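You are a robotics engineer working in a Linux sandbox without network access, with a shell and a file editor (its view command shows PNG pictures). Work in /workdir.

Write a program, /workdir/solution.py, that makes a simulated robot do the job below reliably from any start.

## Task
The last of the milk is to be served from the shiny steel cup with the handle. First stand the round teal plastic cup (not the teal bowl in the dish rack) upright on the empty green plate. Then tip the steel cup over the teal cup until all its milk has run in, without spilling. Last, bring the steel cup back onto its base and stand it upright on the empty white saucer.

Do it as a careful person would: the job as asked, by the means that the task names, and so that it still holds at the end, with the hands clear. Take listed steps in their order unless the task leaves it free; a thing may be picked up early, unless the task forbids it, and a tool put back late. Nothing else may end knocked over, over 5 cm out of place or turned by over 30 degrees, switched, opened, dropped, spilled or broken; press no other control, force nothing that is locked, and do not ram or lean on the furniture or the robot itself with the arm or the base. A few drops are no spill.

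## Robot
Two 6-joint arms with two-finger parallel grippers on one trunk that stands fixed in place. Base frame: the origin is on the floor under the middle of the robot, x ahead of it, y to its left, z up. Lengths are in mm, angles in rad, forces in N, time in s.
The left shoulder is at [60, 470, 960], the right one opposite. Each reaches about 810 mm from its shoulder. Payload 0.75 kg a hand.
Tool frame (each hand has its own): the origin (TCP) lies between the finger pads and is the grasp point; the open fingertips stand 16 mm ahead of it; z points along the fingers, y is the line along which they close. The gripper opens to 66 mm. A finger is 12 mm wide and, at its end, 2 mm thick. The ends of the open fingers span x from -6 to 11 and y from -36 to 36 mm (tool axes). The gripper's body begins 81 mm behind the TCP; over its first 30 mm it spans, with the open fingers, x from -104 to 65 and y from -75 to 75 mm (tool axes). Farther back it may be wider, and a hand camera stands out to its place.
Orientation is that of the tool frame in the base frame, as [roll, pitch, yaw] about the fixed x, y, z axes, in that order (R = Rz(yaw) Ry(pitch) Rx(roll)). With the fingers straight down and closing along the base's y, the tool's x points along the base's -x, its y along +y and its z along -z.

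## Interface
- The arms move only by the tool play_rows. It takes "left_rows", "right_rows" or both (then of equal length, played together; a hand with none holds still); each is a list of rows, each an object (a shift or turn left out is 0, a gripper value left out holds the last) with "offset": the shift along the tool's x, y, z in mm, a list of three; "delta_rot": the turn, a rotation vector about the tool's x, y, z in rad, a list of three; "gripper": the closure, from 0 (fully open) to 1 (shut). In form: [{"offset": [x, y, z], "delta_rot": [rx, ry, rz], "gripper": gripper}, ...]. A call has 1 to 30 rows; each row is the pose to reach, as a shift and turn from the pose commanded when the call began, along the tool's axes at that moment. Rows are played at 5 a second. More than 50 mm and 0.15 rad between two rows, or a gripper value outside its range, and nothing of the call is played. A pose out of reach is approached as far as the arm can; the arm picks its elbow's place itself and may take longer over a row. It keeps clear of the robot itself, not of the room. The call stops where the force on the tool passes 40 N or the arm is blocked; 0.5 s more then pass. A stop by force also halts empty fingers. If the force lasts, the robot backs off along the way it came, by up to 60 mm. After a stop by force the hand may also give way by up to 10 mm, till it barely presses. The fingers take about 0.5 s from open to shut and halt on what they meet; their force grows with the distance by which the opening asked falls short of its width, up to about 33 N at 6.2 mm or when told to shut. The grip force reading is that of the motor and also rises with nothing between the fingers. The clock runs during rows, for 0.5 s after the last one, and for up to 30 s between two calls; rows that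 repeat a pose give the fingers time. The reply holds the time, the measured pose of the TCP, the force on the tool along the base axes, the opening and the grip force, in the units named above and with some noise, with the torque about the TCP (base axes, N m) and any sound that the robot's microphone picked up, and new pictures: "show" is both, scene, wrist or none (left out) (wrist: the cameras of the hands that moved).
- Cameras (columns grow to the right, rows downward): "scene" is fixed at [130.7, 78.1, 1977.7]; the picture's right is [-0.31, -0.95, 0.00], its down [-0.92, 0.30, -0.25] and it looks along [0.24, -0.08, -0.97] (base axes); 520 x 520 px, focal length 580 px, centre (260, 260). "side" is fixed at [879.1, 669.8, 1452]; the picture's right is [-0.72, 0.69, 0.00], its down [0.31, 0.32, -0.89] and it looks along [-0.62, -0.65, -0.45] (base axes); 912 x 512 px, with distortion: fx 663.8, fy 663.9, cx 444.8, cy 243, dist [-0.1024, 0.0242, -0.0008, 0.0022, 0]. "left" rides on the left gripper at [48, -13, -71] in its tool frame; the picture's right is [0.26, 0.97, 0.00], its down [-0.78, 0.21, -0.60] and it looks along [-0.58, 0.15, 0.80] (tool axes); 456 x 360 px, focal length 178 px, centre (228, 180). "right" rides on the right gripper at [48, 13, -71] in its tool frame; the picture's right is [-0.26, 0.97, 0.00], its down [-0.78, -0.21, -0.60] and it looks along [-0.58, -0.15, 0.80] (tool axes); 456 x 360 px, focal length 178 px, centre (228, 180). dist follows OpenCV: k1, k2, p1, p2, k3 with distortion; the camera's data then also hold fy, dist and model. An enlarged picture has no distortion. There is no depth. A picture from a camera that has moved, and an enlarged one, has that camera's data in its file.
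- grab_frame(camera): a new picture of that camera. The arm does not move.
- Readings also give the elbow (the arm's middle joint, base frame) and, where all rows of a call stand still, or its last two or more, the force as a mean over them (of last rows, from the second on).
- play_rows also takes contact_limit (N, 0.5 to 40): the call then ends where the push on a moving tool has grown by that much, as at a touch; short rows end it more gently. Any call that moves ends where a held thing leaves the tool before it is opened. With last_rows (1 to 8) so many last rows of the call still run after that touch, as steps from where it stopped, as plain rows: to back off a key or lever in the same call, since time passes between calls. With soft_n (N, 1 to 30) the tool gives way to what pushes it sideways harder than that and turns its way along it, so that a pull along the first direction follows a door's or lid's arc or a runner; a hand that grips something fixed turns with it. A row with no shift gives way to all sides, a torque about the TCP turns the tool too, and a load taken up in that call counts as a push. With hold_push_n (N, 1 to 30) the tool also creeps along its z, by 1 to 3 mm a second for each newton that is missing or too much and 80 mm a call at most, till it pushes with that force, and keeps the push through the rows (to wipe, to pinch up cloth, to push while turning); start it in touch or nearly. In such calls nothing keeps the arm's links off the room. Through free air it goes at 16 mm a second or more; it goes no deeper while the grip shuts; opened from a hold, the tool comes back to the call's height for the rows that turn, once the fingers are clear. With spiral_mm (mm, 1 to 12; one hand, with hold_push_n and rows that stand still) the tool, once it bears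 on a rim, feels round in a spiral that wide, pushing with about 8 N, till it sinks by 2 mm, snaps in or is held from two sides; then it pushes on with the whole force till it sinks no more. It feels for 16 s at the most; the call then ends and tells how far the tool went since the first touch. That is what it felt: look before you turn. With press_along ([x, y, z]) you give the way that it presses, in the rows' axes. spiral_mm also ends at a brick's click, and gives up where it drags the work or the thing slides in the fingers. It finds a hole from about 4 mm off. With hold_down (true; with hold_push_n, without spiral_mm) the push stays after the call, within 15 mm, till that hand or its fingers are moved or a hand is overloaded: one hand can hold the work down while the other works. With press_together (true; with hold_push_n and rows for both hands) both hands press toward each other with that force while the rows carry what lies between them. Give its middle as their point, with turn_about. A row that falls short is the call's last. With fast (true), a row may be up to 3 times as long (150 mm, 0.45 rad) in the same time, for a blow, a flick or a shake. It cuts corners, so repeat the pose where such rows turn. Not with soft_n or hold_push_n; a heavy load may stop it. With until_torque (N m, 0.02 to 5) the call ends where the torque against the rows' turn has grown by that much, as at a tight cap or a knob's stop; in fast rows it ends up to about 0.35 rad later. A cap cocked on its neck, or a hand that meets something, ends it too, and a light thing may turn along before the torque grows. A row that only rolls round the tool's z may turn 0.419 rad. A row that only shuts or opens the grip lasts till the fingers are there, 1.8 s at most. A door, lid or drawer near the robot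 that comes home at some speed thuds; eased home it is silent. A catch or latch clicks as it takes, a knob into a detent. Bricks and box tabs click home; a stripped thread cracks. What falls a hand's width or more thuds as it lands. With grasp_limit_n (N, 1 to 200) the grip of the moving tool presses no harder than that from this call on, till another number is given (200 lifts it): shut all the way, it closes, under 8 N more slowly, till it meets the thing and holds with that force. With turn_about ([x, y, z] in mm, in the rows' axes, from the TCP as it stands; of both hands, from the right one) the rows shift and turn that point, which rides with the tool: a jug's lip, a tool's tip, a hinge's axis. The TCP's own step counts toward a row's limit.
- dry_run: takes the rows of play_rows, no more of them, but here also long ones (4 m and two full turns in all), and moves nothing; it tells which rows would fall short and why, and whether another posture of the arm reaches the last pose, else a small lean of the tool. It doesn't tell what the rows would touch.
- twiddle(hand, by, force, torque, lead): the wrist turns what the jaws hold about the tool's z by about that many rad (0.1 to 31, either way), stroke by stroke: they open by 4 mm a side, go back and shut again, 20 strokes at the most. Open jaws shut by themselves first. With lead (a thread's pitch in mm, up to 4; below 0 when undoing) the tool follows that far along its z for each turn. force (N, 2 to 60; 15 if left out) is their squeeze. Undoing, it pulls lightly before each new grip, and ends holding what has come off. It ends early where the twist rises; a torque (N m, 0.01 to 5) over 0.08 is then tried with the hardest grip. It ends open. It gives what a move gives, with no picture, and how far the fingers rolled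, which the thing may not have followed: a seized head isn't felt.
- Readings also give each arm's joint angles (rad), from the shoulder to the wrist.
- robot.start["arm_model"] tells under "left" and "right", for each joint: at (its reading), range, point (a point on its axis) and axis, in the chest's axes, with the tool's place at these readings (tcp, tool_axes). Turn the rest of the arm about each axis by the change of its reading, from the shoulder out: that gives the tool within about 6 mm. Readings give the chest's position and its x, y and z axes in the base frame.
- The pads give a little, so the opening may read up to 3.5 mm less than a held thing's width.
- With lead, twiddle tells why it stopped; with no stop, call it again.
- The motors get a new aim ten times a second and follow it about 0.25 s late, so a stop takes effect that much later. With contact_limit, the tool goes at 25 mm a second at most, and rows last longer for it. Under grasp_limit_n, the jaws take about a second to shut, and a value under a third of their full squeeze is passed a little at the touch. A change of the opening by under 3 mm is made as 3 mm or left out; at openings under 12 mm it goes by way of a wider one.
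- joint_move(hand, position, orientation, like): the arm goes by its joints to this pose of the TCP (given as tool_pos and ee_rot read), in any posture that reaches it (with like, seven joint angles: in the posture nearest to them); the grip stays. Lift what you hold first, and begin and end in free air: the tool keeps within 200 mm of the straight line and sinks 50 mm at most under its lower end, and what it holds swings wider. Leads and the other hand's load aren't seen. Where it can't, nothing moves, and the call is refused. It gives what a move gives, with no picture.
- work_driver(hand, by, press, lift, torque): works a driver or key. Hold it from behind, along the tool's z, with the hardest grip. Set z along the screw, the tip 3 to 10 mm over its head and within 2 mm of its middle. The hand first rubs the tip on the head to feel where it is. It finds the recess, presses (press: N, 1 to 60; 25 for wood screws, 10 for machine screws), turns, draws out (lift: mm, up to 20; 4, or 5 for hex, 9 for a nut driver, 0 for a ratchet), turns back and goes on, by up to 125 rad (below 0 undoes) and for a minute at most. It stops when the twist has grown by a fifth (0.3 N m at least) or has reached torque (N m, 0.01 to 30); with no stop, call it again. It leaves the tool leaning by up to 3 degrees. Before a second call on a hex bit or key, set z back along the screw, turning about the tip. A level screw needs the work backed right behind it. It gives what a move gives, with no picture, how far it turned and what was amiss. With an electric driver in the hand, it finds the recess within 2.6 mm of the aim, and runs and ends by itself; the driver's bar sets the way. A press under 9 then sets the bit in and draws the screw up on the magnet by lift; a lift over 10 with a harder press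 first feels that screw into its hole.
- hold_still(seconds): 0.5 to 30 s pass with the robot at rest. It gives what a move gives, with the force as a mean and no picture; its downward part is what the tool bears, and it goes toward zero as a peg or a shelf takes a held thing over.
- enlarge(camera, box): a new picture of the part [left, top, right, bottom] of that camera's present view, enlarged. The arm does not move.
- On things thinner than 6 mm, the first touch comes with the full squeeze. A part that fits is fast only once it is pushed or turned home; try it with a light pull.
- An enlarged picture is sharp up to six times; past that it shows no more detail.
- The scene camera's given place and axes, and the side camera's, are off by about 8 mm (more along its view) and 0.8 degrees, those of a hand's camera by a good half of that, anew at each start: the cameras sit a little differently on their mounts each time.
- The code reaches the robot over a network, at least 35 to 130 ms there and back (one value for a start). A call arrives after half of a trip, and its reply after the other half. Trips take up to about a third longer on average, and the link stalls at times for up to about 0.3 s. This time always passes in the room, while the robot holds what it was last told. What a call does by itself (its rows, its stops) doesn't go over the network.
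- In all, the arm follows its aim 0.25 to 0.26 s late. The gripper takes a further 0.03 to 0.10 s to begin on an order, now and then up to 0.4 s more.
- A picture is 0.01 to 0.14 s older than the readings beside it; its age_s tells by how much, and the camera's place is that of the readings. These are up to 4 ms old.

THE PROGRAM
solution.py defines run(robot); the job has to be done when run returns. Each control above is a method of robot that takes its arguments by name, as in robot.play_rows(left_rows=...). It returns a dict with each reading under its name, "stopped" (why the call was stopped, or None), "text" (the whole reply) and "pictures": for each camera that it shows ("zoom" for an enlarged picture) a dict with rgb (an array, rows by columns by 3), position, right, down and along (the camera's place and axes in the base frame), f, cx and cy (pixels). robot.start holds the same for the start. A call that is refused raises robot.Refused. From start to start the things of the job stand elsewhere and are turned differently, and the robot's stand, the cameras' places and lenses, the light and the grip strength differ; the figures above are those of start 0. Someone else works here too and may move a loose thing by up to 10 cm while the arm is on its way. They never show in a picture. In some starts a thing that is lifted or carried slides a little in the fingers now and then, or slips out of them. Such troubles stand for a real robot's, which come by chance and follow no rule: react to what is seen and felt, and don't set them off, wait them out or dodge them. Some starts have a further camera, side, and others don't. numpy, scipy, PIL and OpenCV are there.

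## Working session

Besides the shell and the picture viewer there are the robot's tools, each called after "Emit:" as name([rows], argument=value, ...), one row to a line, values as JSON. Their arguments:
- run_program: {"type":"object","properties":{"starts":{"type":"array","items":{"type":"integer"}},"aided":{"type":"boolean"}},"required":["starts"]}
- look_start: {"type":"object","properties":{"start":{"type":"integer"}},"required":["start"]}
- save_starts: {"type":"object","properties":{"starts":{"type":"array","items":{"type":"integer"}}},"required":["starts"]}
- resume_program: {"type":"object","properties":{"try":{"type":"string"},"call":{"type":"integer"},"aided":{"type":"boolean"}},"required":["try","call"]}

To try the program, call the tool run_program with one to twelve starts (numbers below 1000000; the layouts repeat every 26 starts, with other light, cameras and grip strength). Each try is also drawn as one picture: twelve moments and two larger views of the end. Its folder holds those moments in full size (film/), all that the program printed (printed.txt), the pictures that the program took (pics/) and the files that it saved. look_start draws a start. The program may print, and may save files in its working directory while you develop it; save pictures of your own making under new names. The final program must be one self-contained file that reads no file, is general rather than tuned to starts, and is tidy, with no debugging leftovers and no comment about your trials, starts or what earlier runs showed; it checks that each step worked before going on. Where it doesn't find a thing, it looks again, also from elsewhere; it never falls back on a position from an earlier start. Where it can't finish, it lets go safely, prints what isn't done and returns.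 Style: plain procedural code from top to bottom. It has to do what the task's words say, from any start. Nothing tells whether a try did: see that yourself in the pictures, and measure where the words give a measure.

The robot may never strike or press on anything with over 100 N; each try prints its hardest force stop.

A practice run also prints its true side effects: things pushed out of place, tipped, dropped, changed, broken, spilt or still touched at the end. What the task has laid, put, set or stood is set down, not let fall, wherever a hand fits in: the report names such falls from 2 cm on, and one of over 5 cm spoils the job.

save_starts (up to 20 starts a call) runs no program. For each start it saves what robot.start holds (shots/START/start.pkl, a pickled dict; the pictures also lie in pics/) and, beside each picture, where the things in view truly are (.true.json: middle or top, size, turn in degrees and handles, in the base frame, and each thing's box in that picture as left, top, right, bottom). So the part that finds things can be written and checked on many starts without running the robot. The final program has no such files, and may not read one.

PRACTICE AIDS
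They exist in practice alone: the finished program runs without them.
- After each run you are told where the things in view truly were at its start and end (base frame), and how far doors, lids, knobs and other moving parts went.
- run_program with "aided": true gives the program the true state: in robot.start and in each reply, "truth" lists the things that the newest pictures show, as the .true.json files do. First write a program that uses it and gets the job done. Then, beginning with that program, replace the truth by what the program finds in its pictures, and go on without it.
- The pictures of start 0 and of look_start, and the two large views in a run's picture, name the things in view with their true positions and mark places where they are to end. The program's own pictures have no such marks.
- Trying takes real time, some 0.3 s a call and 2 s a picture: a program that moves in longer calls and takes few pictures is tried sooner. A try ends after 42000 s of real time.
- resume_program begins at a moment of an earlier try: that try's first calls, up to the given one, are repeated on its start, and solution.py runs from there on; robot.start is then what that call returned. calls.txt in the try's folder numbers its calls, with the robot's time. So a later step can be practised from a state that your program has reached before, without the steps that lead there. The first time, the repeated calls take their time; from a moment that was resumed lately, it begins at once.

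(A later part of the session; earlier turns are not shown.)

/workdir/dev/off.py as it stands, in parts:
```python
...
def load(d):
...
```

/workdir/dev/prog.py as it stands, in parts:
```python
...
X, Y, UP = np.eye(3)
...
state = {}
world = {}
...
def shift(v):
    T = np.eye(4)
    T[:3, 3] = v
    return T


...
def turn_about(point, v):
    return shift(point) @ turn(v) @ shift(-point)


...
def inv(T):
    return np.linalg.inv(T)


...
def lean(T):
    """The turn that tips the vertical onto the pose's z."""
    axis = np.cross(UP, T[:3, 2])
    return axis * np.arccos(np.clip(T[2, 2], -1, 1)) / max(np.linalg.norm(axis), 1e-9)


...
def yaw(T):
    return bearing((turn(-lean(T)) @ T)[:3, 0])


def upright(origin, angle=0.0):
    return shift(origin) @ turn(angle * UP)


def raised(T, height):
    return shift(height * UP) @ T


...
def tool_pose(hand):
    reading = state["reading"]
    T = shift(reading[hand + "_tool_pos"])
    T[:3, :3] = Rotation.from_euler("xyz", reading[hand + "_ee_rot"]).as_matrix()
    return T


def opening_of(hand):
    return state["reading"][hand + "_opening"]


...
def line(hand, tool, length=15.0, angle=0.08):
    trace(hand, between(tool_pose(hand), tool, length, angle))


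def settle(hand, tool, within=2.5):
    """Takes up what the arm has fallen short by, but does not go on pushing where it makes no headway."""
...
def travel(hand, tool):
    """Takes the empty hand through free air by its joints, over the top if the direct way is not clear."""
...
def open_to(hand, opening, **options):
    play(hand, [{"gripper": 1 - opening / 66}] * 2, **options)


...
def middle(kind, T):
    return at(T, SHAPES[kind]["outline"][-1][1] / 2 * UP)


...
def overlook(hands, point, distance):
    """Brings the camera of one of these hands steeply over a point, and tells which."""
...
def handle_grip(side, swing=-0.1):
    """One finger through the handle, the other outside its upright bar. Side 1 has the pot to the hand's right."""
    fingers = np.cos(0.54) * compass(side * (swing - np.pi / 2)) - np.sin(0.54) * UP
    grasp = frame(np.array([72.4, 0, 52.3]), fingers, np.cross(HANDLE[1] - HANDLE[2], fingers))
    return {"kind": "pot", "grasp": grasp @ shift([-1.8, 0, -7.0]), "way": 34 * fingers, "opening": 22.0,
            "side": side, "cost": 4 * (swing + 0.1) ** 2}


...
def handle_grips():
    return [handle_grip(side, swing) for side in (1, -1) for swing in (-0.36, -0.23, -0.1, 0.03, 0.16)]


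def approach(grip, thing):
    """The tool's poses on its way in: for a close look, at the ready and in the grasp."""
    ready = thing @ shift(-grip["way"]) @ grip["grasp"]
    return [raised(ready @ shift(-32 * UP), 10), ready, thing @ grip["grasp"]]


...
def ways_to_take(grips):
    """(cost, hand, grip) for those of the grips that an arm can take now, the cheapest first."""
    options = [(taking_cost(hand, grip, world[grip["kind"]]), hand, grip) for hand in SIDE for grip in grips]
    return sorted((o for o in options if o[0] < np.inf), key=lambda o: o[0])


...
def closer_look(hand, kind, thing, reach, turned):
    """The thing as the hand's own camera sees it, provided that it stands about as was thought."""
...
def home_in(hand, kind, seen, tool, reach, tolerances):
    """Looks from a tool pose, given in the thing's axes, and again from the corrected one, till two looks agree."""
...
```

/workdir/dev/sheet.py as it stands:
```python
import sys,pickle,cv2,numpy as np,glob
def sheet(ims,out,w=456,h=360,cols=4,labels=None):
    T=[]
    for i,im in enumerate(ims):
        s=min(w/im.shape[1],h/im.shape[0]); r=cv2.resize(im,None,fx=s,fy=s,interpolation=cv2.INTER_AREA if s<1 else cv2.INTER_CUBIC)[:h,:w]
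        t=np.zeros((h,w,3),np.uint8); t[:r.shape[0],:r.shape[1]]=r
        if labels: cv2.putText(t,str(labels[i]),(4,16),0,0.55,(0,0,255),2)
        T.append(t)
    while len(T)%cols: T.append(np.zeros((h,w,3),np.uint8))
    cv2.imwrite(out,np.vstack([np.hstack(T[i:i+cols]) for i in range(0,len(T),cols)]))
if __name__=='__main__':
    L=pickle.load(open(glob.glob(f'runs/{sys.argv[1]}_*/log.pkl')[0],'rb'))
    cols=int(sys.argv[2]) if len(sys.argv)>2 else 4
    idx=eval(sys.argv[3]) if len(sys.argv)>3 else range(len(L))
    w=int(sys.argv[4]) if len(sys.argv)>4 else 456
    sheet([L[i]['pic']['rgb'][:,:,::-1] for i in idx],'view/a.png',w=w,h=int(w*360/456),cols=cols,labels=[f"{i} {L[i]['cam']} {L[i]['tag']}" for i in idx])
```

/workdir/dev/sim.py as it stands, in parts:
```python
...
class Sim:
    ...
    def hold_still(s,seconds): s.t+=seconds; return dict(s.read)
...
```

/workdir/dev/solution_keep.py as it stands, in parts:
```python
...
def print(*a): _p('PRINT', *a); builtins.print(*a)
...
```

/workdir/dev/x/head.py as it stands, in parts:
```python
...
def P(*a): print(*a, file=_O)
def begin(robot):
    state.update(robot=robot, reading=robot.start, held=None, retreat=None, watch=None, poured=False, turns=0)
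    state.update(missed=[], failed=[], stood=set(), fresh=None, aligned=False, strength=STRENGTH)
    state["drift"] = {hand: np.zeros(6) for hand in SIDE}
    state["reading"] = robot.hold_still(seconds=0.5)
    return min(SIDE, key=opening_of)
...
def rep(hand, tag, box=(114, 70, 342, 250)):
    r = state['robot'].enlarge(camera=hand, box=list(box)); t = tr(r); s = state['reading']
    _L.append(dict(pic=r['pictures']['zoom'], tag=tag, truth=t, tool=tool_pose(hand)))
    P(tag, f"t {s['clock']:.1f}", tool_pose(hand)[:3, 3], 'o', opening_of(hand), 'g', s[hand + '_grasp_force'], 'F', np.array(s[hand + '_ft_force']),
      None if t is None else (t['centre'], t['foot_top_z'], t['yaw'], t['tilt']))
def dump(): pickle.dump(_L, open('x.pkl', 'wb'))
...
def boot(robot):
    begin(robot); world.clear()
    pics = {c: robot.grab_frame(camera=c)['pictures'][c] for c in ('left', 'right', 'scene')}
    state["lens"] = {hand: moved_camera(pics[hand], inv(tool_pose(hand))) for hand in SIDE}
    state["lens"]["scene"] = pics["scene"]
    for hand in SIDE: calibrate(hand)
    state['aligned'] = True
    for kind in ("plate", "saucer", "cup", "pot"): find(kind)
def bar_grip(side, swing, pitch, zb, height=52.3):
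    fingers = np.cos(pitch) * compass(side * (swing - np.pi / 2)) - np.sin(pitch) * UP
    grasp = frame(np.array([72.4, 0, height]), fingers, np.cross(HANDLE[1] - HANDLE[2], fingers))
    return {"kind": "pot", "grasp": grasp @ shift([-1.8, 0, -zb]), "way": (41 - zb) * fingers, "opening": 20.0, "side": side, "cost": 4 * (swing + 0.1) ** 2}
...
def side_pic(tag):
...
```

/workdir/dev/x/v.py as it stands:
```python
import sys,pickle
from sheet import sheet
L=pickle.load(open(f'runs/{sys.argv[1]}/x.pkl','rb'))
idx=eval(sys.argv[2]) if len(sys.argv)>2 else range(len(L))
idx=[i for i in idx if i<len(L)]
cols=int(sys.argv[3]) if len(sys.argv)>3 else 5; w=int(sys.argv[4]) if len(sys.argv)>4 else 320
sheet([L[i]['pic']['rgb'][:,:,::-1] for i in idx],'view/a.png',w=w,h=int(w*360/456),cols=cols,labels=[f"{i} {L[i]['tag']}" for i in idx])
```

View /workdir/view/a.png

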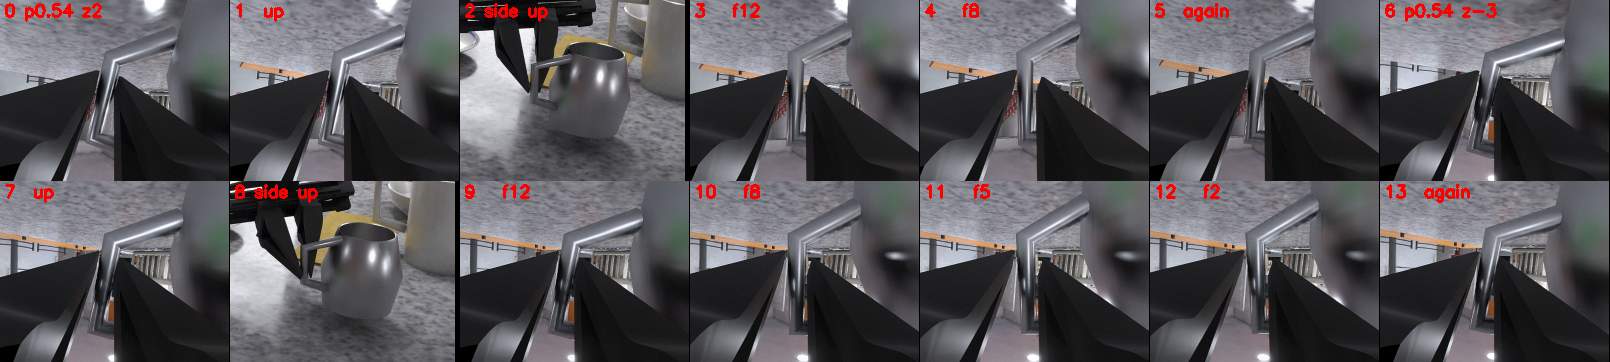

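```bash
cd /workdir; cat >> dev/x/head.py <<'E'
def take2(hand, grip, final):
    """looks as for grip, goes in as for final"""
    kind, origin = 'pot', world['pot']
    overlook([hand], middle(kind, origin), 250)
    seen = closer_look(hand, kind, origin, 45, False)
    seen = upright(seen[:3, 3], yaw(seen))
    look, ready, _ = approach(grip, np.eye(4))
    travel(hand, seen @ look)
    seen = home_in(hand, kind, seen, look, 32, (11, 11, 14))
    open_to(hand, final["opening"])
    line(hand, seen @ ready, 10)
    seen = home_in(hand, kind, seen, ready, 12, (2.5, 2.5, 3.5, 5))
    tool = seen @ final["grasp"]; back = -seen[:3, :3] @ final["way"]
    line(hand, shift(back) @ tool, 5, 0.06); settle(hand, shift(back) @ tool, 2)
    line(hand, shift(0.4 * back) @ tool, 6); line(hand, tool, 4); settle(hand, tool, 2)
    rep(hand, 'in')
    open_to(hand, 0, grasp_limit_n=200)
    tool = tool_pose(hand); thing = turn_about(tool[:3, 3], -lean(seen)) @ seen
    state["held"] = dict(final, hand=hand, grasp=inv(thing) @ tool, level=thing[2, 3] - origin[2, 3], width=opening_of(hand), aloft=False, sag=0)
def watch(h, n, dt=0.5):
    for k in range(n):
        state['reading'] = state['robot'].hold_still(seconds=dt); rep(h, f'  w{k}')
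E
cat > dev/x/x5.py <<'E'
def run(robot):
    boot(robot)
    try:
        price, h, grip = ways_to_take(handle_grips())[0]
        swing = min((-0.36, -0.23, -0.1, 0.03, 0.16), key=lambda w: np.abs(handle_grip(grip['side'], w)['grasp'] - grip['grasp']).sum())
        take2(h, grip, bar_grip(grip['side'], swing, PITCH, ZB)); T = tool_pose(h); rep(h, 'shut'); side_pic('shut')
        line(h, raised(T, 22), 4); settle(h, raised(T, 22), 2); rep(h, ' up'); side_pic('up')
        line(h, raised(T, 62), 10); rep(h, ' high')
        watch(h, 9); side_pic('end')
    except Trouble as e:
        P(e); rep(h, 'end')
    dump()
E
(cat dev/prog.py dev/x/head.py dev/x/x5.py; echo "PITCH, ZB = 0.54, -16") > solution.py
```

```text
(no output)
```

Emit:
resume_program(try="033_start44", call=65, aided=true)

```text
start 44: the program ran to its end; ended at 142 s after 67 calls; force stops 0; side effects: milk pot is still touched; picture: runs/038_start44/film.png
truly, at the start (base frame, mm): plastic cup middle [597.0, -234.0, 925.0], turned -13.0 degrees; bread plate middle [371.0, -68.0, 911.0], turned -12.0 degrees; milk pot middle [607.0, 130.0, 942.0], turned 41.0 degrees; saucer middle [368.0, 294.0, 911.0], turned 12.0 degrees; wiping cloth middle [564.0, 350.0, 901.0], its own corners [[516.0, 451.0, 901.0], [514.0, 253.0, 901.0], [519.0, 250.0, 903.0], [517.0, 449.0, 904.0]], 53% lying open; strawberry middle [625.0, 514.0, 917.0], turned -91.0 degrees; fruit dish middle [640.0, 510.0, 921.0], turned -90.0 degrees; strawberry middle [657.0, 510.0, 920.0], turned -90.0 degrees; pestle middle [620.0, 680.0, 970.0], turned -90.0 degrees; milk jug middle [657.0, 340.0, 960.0], turned 0.0 degrees
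truly, at the end (base frame, mm): plastic cup middle [374.0, -72.0, 934.0], turned 13.0 degrees; bread plate middle [371.0, -68.0, 911.0], turned -12.0 degrees; milk pot middle [616.0, 109.0, 1008.0], turned 47.0 degrees; saucer middle [368.0, 294.0, 911.0], turned 12.0 degrees; milk jug middle [657.0, 340.0, 960.0], turned 0.0 degrees; wiping cloth middle [564.0, 350.0, 901.0], its own corners [[516.0, 451.0, 901.0], [514.0, 253.0, 901.0], [519.0, 250.0, 903.0], [517.0, 449.0, 904.0]], 53% lying open; fruit dish middle [640.0, 510.0, 921.0], turned -90.0 degrees
truly, parts that move: blender dial turns from 0 (shut) to 120 (open) degrees: 0 at the start, 0 to 0 on the way, 0 at the end
```

```bash
cd /workdir; export OMP_NUM_THREADS=1 PYTHONPATH=$PYTHONPATH:dev; cat runs/038_start44/out.txt | sed 's/F \[[^]]*\]//; s/  */ /g'; python3 dev/x/v.py 038_start44 "range(0,32)" 6 260
```

```text
in t 123.6 [577.5 71.8 946.2] o 20.4 g 0.3 ([616.0, 112.0, 943.0], [898.0, 989.0], 52.0, 3)
shut t 124.9 [577.8 72.5 946.4] o 9.5 g 32.8 ([615.0, 109.0, 944.0], [897.0, 991.0], 48.0, 4)
 up t 129.5 [577. 71.6 968.2] o 9.4 g 32.8 ([615.0, 108.0, 962.0], [918.0, 1006.0], 48.0, 2)
 high t 131.5 [ 576.8 73.3 1006.4] o 9.4 g 32.8 ([615.0, 110.0, 1000.0], [957.0, 1044.0], 47.0, 2)
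 w0 t 132.7 [ 577. 73.5 1007.3] o 9.4 g 32.6 ([615.0, 110.0, 1002.0], [958.0, 1045.0], 47.0, 2)
 w1 t 133.8 [ 577.1 73.5 1008.5] o 9.4 g 33.3 ([615.0, 110.0, 1003.0], [959.0, 1047.0], 47.0, 2)
 w2 t 135.0 [ 577.2 73.4 1009.5] o 9.4 g 32.7 ([615.0, 109.0, 1004.0], [960.0, 1048.0], 47.0, 2)
 w3 t 136.1 [ 577.4 73.4 1010.5] o 9.4 g 33.4 ([615.0, 109.0, 1004.0], [960.0, 1048.0], 47.0, 2)
 w4 t 137.3 [ 577.5 73.2 1011.2] o 9.4 g 33.4 ([615.0, 109.0, 1005.0], [961.0, 1049.0], 47.0, 2)
 w5 t 138.5 [ 577.6 73.5 1011.9] o 9.4 g 32.6 ([616.0, 109.0, 1006.0], [962.0, 1050.0], 47.0, 2)
 w6 t 139.7 [ 577.7 73.5 1012.6] o 9.4 g 32.9 ([616.0, 109.0, 1007.0], [963.0, 1051.0], 47.0, 2)
 w7 t 140.8 [ 577.9 73.4 1013.2] o 9.4 g 33.0 ([616.0, 109.0, 1007.0], [963.0, 1052.0], 47.0, 2)
 w8 t 142.0 [ 577.7 73.5 1013.8] o 9.4 g 32.8 ([616.0, 109.0, 1008.0], [964.0, 1052.0], 47.0, 2)
```

View /workdir/view/a.png

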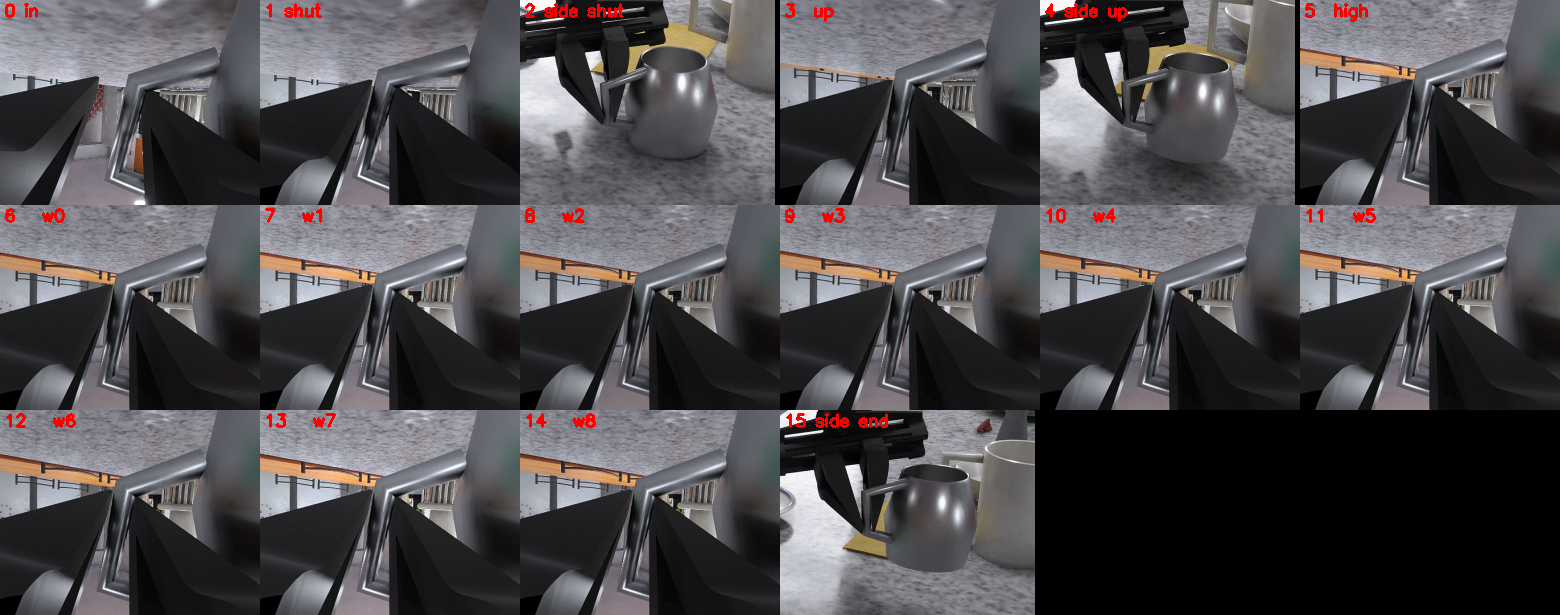

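```bash
cd /workdir; cat > dev/x/x6.py <<'E'
def run(robot):
    h = begin(robot); base = tool_pose(h)
    try:
        open_to(h, 19)
        T = raised(base, RAISE) @ shift(DEEPER * UP)
        line(h, T, 3); settle(h, T, 1.5); rep(h, 'in'); open_to(h, 0); rep(h, 'shut')
        T = tool_pose(h)
        for k in range(14):
            line(h, raised(tool_pose(h), 6), 6); rep(h, f'up{k}')
        watch(h, 5)
    except Trouble as e:
        P(e); rep(h, 'end')
    dump()
E
(cat dev/prog.py dev/x/head.py dev/x/x6.py; echo "RAISE, DEEPER = 3, 16") > solution.py
```

```text
(no output)
```

Emit:
resume_program(try="033_start44", call=78, aided=true)

```text
start 44: the program ran to its end; ended at 130 s after 45 calls; force stops 0; side effects: milk pot is still touched; picture: runs/039_start44/film.png
truly, at the start (base frame, mm): plastic cup middle [597.0, -234.0, 925.0], turned -13.0 degrees; bread plate middle [371.0, -68.0, 911.0], turned -12.0 degrees; milk pot middle [607.0, 130.0, 942.0], turned 41.0 degrees; saucer middle [368.0, 294.0, 911.0], turned 12.0 degrees; wiping cloth middle [564.0, 350.0, 901.0], its own corners [[516.0, 451.0, 901.0], [514.0, 253.0, 901.0], [519.0, 250.0, 903.0], [517.0, 449.0, 904.0]], 53% lying open; strawberry middle [625.0, 514.0, 917.0], turned -91.0 degrees; fruit dish middle [640.0, 510.0, 921.0], turned -90.0 degrees; strawberry middle [657.0, 510.0, 920.0], turned -90.0 degrees; pestle middle [620.0, 680.0, 970.0], turned -90.0 degrees; milk jug middle [657.0, 340.0, 960.0], turned 0.0 degrees
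truly, at the end (base frame, mm): plastic cup middle [374.0, -72.0, 934.0], turned 13.0 degrees; bread plate middle [371.0, -68.0, 911.0], turned -12.0 degrees; milk pot middle [605.0, 117.0, 1011.0], turned 45.0 degrees; saucer middle [368.0, 294.0, 911.0], turned 12.0 degrees; milk jug middle [657.0, 340.0, 960.0], turned 0.0 degrees; wiping cloth middle [564.0, 350.0, 901.0], its own corners [[516.0, 451.0, 901.0], [514.0, 253.0, 901.0], [519.0, 250.0, 903.0], [517.0, 449.0, 904.0]], 53% lying open; fruit dish middle [640.0, 510.0, 921.0], turned -90.0 degrees; strawberry middle [657.0, 510.0, 920.0], turned -90.0 degrees; strawberry middle [625.0, 514.0, 917.0], turned -91.0 degrees
```

```bash
cd /workdir; export OMP_NUM_THREADS=1 PYTHONPATH=$PYTHONPATH:dev; cat runs/039_start44/out.txt | sed 's/F \[[^]]*\]//; s/  */ /g'
```

```text
in t 110.1 [570.8 81.9 946.1] o 19.4 g 0.2 ([609.0, 122.0, 943.0], [900.0, 986.0], 47.0, 0)
shut t 111.4 [571.1 81.9 948.5] o 9.4 g 32.9 ([608.0, 120.0, 943.0], [900.0, 986.0], 47.0, 0)
up0 t 112.3 [570.3 81.4 947.8] o 9.4 g 32.8 ([607.0, 119.0, 943.0], [900.0, 985.0], 47.0, 0)
up1 t 113.2 [569.9 81.9 948.3] o 9.4 g 33.1 ([607.0, 120.0, 943.0], [900.0, 986.0], 47.0, 0)
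up2 t 114.0 [568.2 81.4 950.7] o 9.4 g 33.6 ([606.0, 119.0, 944.0], [899.0, 989.0], 46.0, 2)
up3 t 114.9 [567.9 81.3 954.5] o 9.4 g 32.9 ([606.0, 119.0, 946.0], [899.0, 994.0], 46.0, 4)
up4 t 115.8 [567.9 81.5 959.9] o 9.4 g 33.0 ([606.0, 118.0, 951.0], [903.0, 999.0], 46.0, 5)
up5 t 116.9 [567.5 81.4 966.2] o 9.4 g 33.2 ([606.0, 118.0, 958.0], [910.0, 1006.0], 46.0, 5)
up6 t 117.8 [567.6 81.1 971.9] o 9.4 g 33.1 ([605.0, 118.0, 963.0], [915.0, 1011.0], 46.0, 5)
up7 t 118.7 [568.5 81.3 978.2] o 9.4 g 32.8 ([606.0, 118.0, 969.0], [921.0, 1017.0], 46.0, 5)
up8 t 119.6 [567.9 81.5 984.4] o 9.4 g 32.7 ([605.0, 118.0, 976.0], [928.0, 1024.0], 46.0, 5)
up9 t 120.5 [567. 81.6 990.2] o 9.4 g 33.3 ([605.0, 118.0, 982.0], [933.0, 1030.0], 46.0, 5)
up10 t 121.4 [567.4 81.7 996.3] o 9.4 g 32.7 ([605.0, 118.0, 988.0], [940.0, 1036.0], 46.0, 5)
up11 t 122.3 [ 567.3 81.3 1002.3] o 9.4 g 32.6 ([605.0, 118.0, 995.0], [946.0, 1043.0], 46.0, 5)
up12 t 123.2 [ 566.5 81.7 1007.4] o 9.4 g 32.8 ([605.0, 118.0, 1000.0], [951.0, 1048.0], 46.0, 5)
up13 t 124.0 [ 566.7 81.4 1014.6] o 9.5 g 32.6 ([604.0, 118.0, 1006.0], [958.0, 1055.0], 45.0, 5)
 w0 t 125.2 [ 566.8 81.5 1015.7] o 9.5 g 33.2 ([605.0, 118.0, 1007.0], [959.0, 1055.0], 45.0, 5)
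 w1 t 126.4 [ 566.8 81.2 1016.7] o 9.5 g 33.5 ([605.0, 118.0, 1008.0], [960.0, 1056.0], 45.0, 5)
 w2 t 127.5 [ 566.9 81.3 1017.6] o 9.5 g 32.8 ([605.0, 118.0, 1009.0], [961.0, 1057.0], 45.0, 5)
 w3 t 128.7 [ 567. 81.3 1018.4] o 9.5 g 33.0 ([605.0, 118.0, 1010.0], [962.0, 1058.0], 45.0, 5)
 w4 t 129.9 [ 567. 81. 1019.2] o 9.5 g 33.3 ([605.0, 117.0, 1011.0], [963.0, 1059.0], 45.0, 5)
```

```bash
cd /workdir; export OMP_NUM_THREADS=1 PYTHONPATH=$PYTHONPATH:dev; cat > dev/x/flow.py <<'E'
import sys,pickle,cv2,numpy as np
np.set_printoptions(precision=2,suppress=True)
L=pickle.load(open(f'runs/{sys.argv[1]}/x.pkl','rb')); ref=int(sys.argv[2]); pts=eval(sys.argv[3])
g=lambda e: cv2.GaussianBlur(cv2.cvtColor(e['pic']['rgb'],cv2.COLOR_RGB2GRAY),(0,0),1.2)
for i,e in enumerate(L):
    if e['pic']['rgb'].shape!=L[ref]['pic']['rgb'].shape: continue
    p,_,_=cv2.calcOpticalFlowPyrLK(g(L[ref]),g(e),np.float32(pts).reshape(-1,1,2),None,winSize=(21,21),maxLevel=1)
    print(i,e['tag'],(p.reshape(-1,2)-np.float32(pts)).ravel())
print(L[0]['pic']['rgb'].shape,L[0]['pic']['f'])
E
python3 dev/x/flow.py 034_start44 7 "[(228,112),(345,66),(205,280)]"; cat > dev/x/x7.py <<'E'
def run(robot):
    h = begin(robot); base = tool_pose(h)
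    try:
        line(h, raised(base, 14), 4); settle(h, raised(base, 14), 2); rep(h, 'up')
        for k in range(10):
            line(h, raised(base, 20), 4); line(h, raised(base, 10), 4); rep(h, f'jig{k}')
    except Trouble as e:
        P(e); rep(h, 'end')
    dump()
E
cat dev/prog.py dev/x/head.py dev/x/x7.py > solution.py
```

```text
0 start [  0.47   0.51 -14.73   6.57  21.29   7.19]
1 up0 [  0.33   0.36 -10.78   4.66  18.44   5.71]
2 up1 [  0.19   0.28 -11.54   4.59  13.52   3.69]
3 up2 [ 0.11  0.22 -4.6   2.13 11.68  3.12]
4 up3 [   0.21    0.25 -197.     63.36    6.07    1.68]
5 up4 [   0.24    0.18 -200.46   62.16   -1.42   -0.47]
6 up5 [ 0.05 -0.05  1.26 -0.27  0.63  0.15]
7 up6 [0. 0. 0. 0. 0. 0.]
8 up7 [ 0.   -0.02  0.77 -0.34 -0.13 -0.1 ]
9 up8 [-0.08 -0.15  6.64 -2.57  1.94  0.49]
10 up9 [-0.1  -0.15  2.17 -1.3   2.01  0.56]
11 up10 [-0.16 -0.26  3.17 -1.75  2.6   0.67]
12 up11 [ 0.02 -0.25  7.16 -3.17  0.09 -0.04]
13 up12 [ 0.02 -0.3   5.51 -2.8  -0.17 -0.17]
14 up13 [  -4.89  -20.87 -108.52   52.44  -21.5    -4.4 ]
15 end [   0.72    5.36  -95.16   40.8  -222.6   -25.7 ]
(360, 456, 3) 355.1
```

Emit:
resume_program(try="033_start44", call=78, aided=true)

```text
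start 44: the program ran to its end; ended at 130 s after 35 calls; force stops 0; side effects: milk pot is still touched; picture: runs/040_start44/film.png
truly, at the start (base frame, mm): plastic cup middle [597.0, -234.0, 925.0], turned -13.0 degrees; bread plate middle [371.0, -68.0, 911.0], turned -12.0 degrees; milk pot middle [607.0, 130.0, 942.0], turned 41.0 degrees; saucer middle [368.0, 294.0, 911.0], turned 12.0 degrees; wiping cloth middle [564.0, 350.0, 901.0], its own corners [[516.0, 451.0, 901.0], [514.0, 253.0, 901.0], [519.0, 250.0, 903.0], [517.0, 449.0, 904.0]], 53% lying open; strawberry middle [625.0, 514.0, 917.0], turned -91.0 degrees; fruit dish middle [640.0, 510.0, 921.0], turned -90.0 degrees; strawberry middle [657.0, 510.0, 920.0], turned -90.0 degrees; pestle middle [620.0, 680.0, 970.0], turned -90.0 degrees; milk jug middle [657.0, 340.0, 960.0], turned 0.0 degrees
truly, at the end (base frame, mm): plastic cup middle [374.0, -72.0, 934.0], turned 13.0 degrees; bread plate middle [371.0, -68.0, 911.0], turned -12.0 degrees; milk pot middle [606.0, 126.0, 954.0], turned 44.0 degrees; saucer middle [368.0, 294.0, 911.0], turned 12.0 degrees; wiping cloth middle [564.0, 350.0, 901.0], its own corners [[516.0, 451.0, 901.0], [514.0, 253.0, 901.0], [519.0, 250.0, 903.0], [517.0, 449.0, 904.0]], 53% lying open; milk jug middle [657.0, 340.0, 960.0], turned 0.0 degrees; fruit dish middle [640.0, 510.0, 921.0], turned -90.0 degrees; strawberry middle [657.0, 510.0, 920.0], turned -90.0 degrees; strawberry middle [625.0, 514.0, 917.0], turned -91.0 degrees
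```

```bash
cd /workdir; export OMP_NUM_THREADS=1 PYTHONPATH=$PYTHONPATH:dev; cat runs/040_start44/out.txt | sed 's/F \[[^]]*\]//; s/  */ /g'; python3 dev/x/flow.py 040_start44 0 "[(228,112),(345,66),(205,280)]"
```

```text
up t 110.0 [564.1 94.3 970.8] o 9.4 g 32.9 ([607.0, 126.0, 958.0], [915.0, 1000.0], 44.0, 0)
jig0 t 112.3 [563.5 92.6 976.3] o 9.4 g 33.4 ([607.0, 124.0, 962.0], [919.0, 1005.0], 44.0, 1)
jig1 t 114.2 [565. 94.8 970.7] o 9.4 g 33.0 ([608.0, 126.0, 957.0], [914.0, 1000.0], 44.0, 1)
jig2 t 116.1 [563.1 93.4 969.5] o 9.4 g 33.4 ([606.0, 125.0, 956.0], [913.0, 998.0], 44.0, 0)
jig3 t 118.2 [564.2 94.7 975.3] o 9.4 g 33.4 ([607.0, 126.0, 962.0], [919.0, 1005.0], 44.0, 1)
jig4 t 120.2 [564.4 93.6 973.4] o 9.4 g 32.8 ([607.0, 125.0, 959.0], [916.0, 1002.0], 44.0, 1)
jig5 t 121.9 [562.9 93. 972.8] o 9.4 g 32.4 ([606.0, 124.0, 959.0], [916.0, 1002.0], 44.0, 1)
jig6 t 123.5 [563.8 93.9 973. ] o 9.4 g 32.9 ([607.0, 125.0, 959.0], [916.0, 1002.0], 44.0, 1)
jig7 t 125.4 [564.8 94.7 973. ] o 9.4 g 33.1 ([608.0, 126.0, 959.0], [916.0, 1002.0], 44.0, 1)
jig8 t 127.5 [564. 93.4 971. ] o 9.4 g 33.4 ([607.0, 125.0, 957.0], [914.0, 1000.0], 44.0, 0)
jig9 t 129.5 [563.5 94.9 967.9] o 9.4 g 33.0 ([606.0, 126.0, 954.0], [911.0, 996.0], 44.0, 0)
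0 up [0. 0. 0. 0. 0. 0.]
1 jig0 [-0.14 -0.03  2.75 -1.08  5.01  1.5 ]
2 jig1 [   0.14    0.03 -214.4    74.83   -6.17   -1.97]
3 jig2 [  -0.05   -0.06 -140.29   48.3    -0.16   -0.12]
4 jig3 [-0.12 -0.05 -9.53  2.9   3.88  1.12]
5 jig4 [-0.09 -0.08 -9.53  2.85  1.76  0.43]
6 jig5 [-0.24 -0.12  2.03 -1.17  8.9   2.58]
7 jig6 [ -0.1   -0.06 -12.25   3.66   2.68   0.74]
8 jig7 [-0.31 -0.02  4.96 -2.28  8.83  2.56]
9 jig8 [-0.28 -0.02 -4.36  0.94  1.3   0.35]
10 jig9 [  -0.17    0.07 -210.61   71.19   -6.3    -1.99]
(360, 456, 3) 355.1
```

```bash
cd /workdir; ls; ls dev dev/x; wc -l dev/p1.py dev/p2.py dev/p3.py; cat dev/mk.sh
```

```text
dev
pics
runs
shots
solution.py
start0
view
dev:
bench.pkl
bench.py
bench_make.py
dbg.py
drops.py
e1.py
e10.py
e2.py
e3.py
e4.py
e40.py
e41.py
e5.py
e6.py
e7.py
e8.py
e80.py
e9.py
exp.py
kin.py
lay.py
mk.sh
mkpour.py
mot.py
off.py
p1.py
p1_c3.py
p1_c4.py
p1_c5.py
p1_c6.py
p1_c7.py
p2.py
p2_c3.py
p2_c4.py
p2_c5.py
p2_c6.py
p2_c7.py
p3.py
p3_c3.py
p3_c4.py
p3_c5.py
p3_c6.py
p3_c7.py
pours.py
prog.py
reach.py
sheet.py
show.py
sides.py
sim.py
solution_keep.py
sub.py
t1.py
t10.py
t11.py
t12.py
t13.py
t14.py
t15.py
t16.py
t17.py
t18.py
t19.py
t2.py
t20.py
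t21.py
t22.py
t23.py
t24.py
t25.py
t26.py
t27.py
t28.py
t3.py
t30.py
t31.py
t32.py
t33.py
t34.py
t35.py
t36.py
t37.py
t38.py
t39.py
t4.py
t40.py
t41.py
t42.py
t4m.py
t5.py
vis.py
why.sh
wrap.py
wraptest.py
x

dev/x:
flow.py
head.py
v.py
x1.py
x2.py
x3.py
x4.py
x5.py
x6.py
x7.py
  382 dev/p1.py
  427 dev/p2.py
  588 dev/p3.py
 1397 total
#!/bin/bash
# usage: mk.sh PEEK VERBOSE
cd /workdir
cat dev/p1.py dev/p2.py dev/p3.py > dev/prog.py
( cat dev/prog.py; echo; echo "_PEEK=${1:-0}; _VERBOSE=${2:-0}"; cat dev/wrap.py ) > solution.py
python3 -c "import ast;ast.parse(open('solution.py').read())"
```

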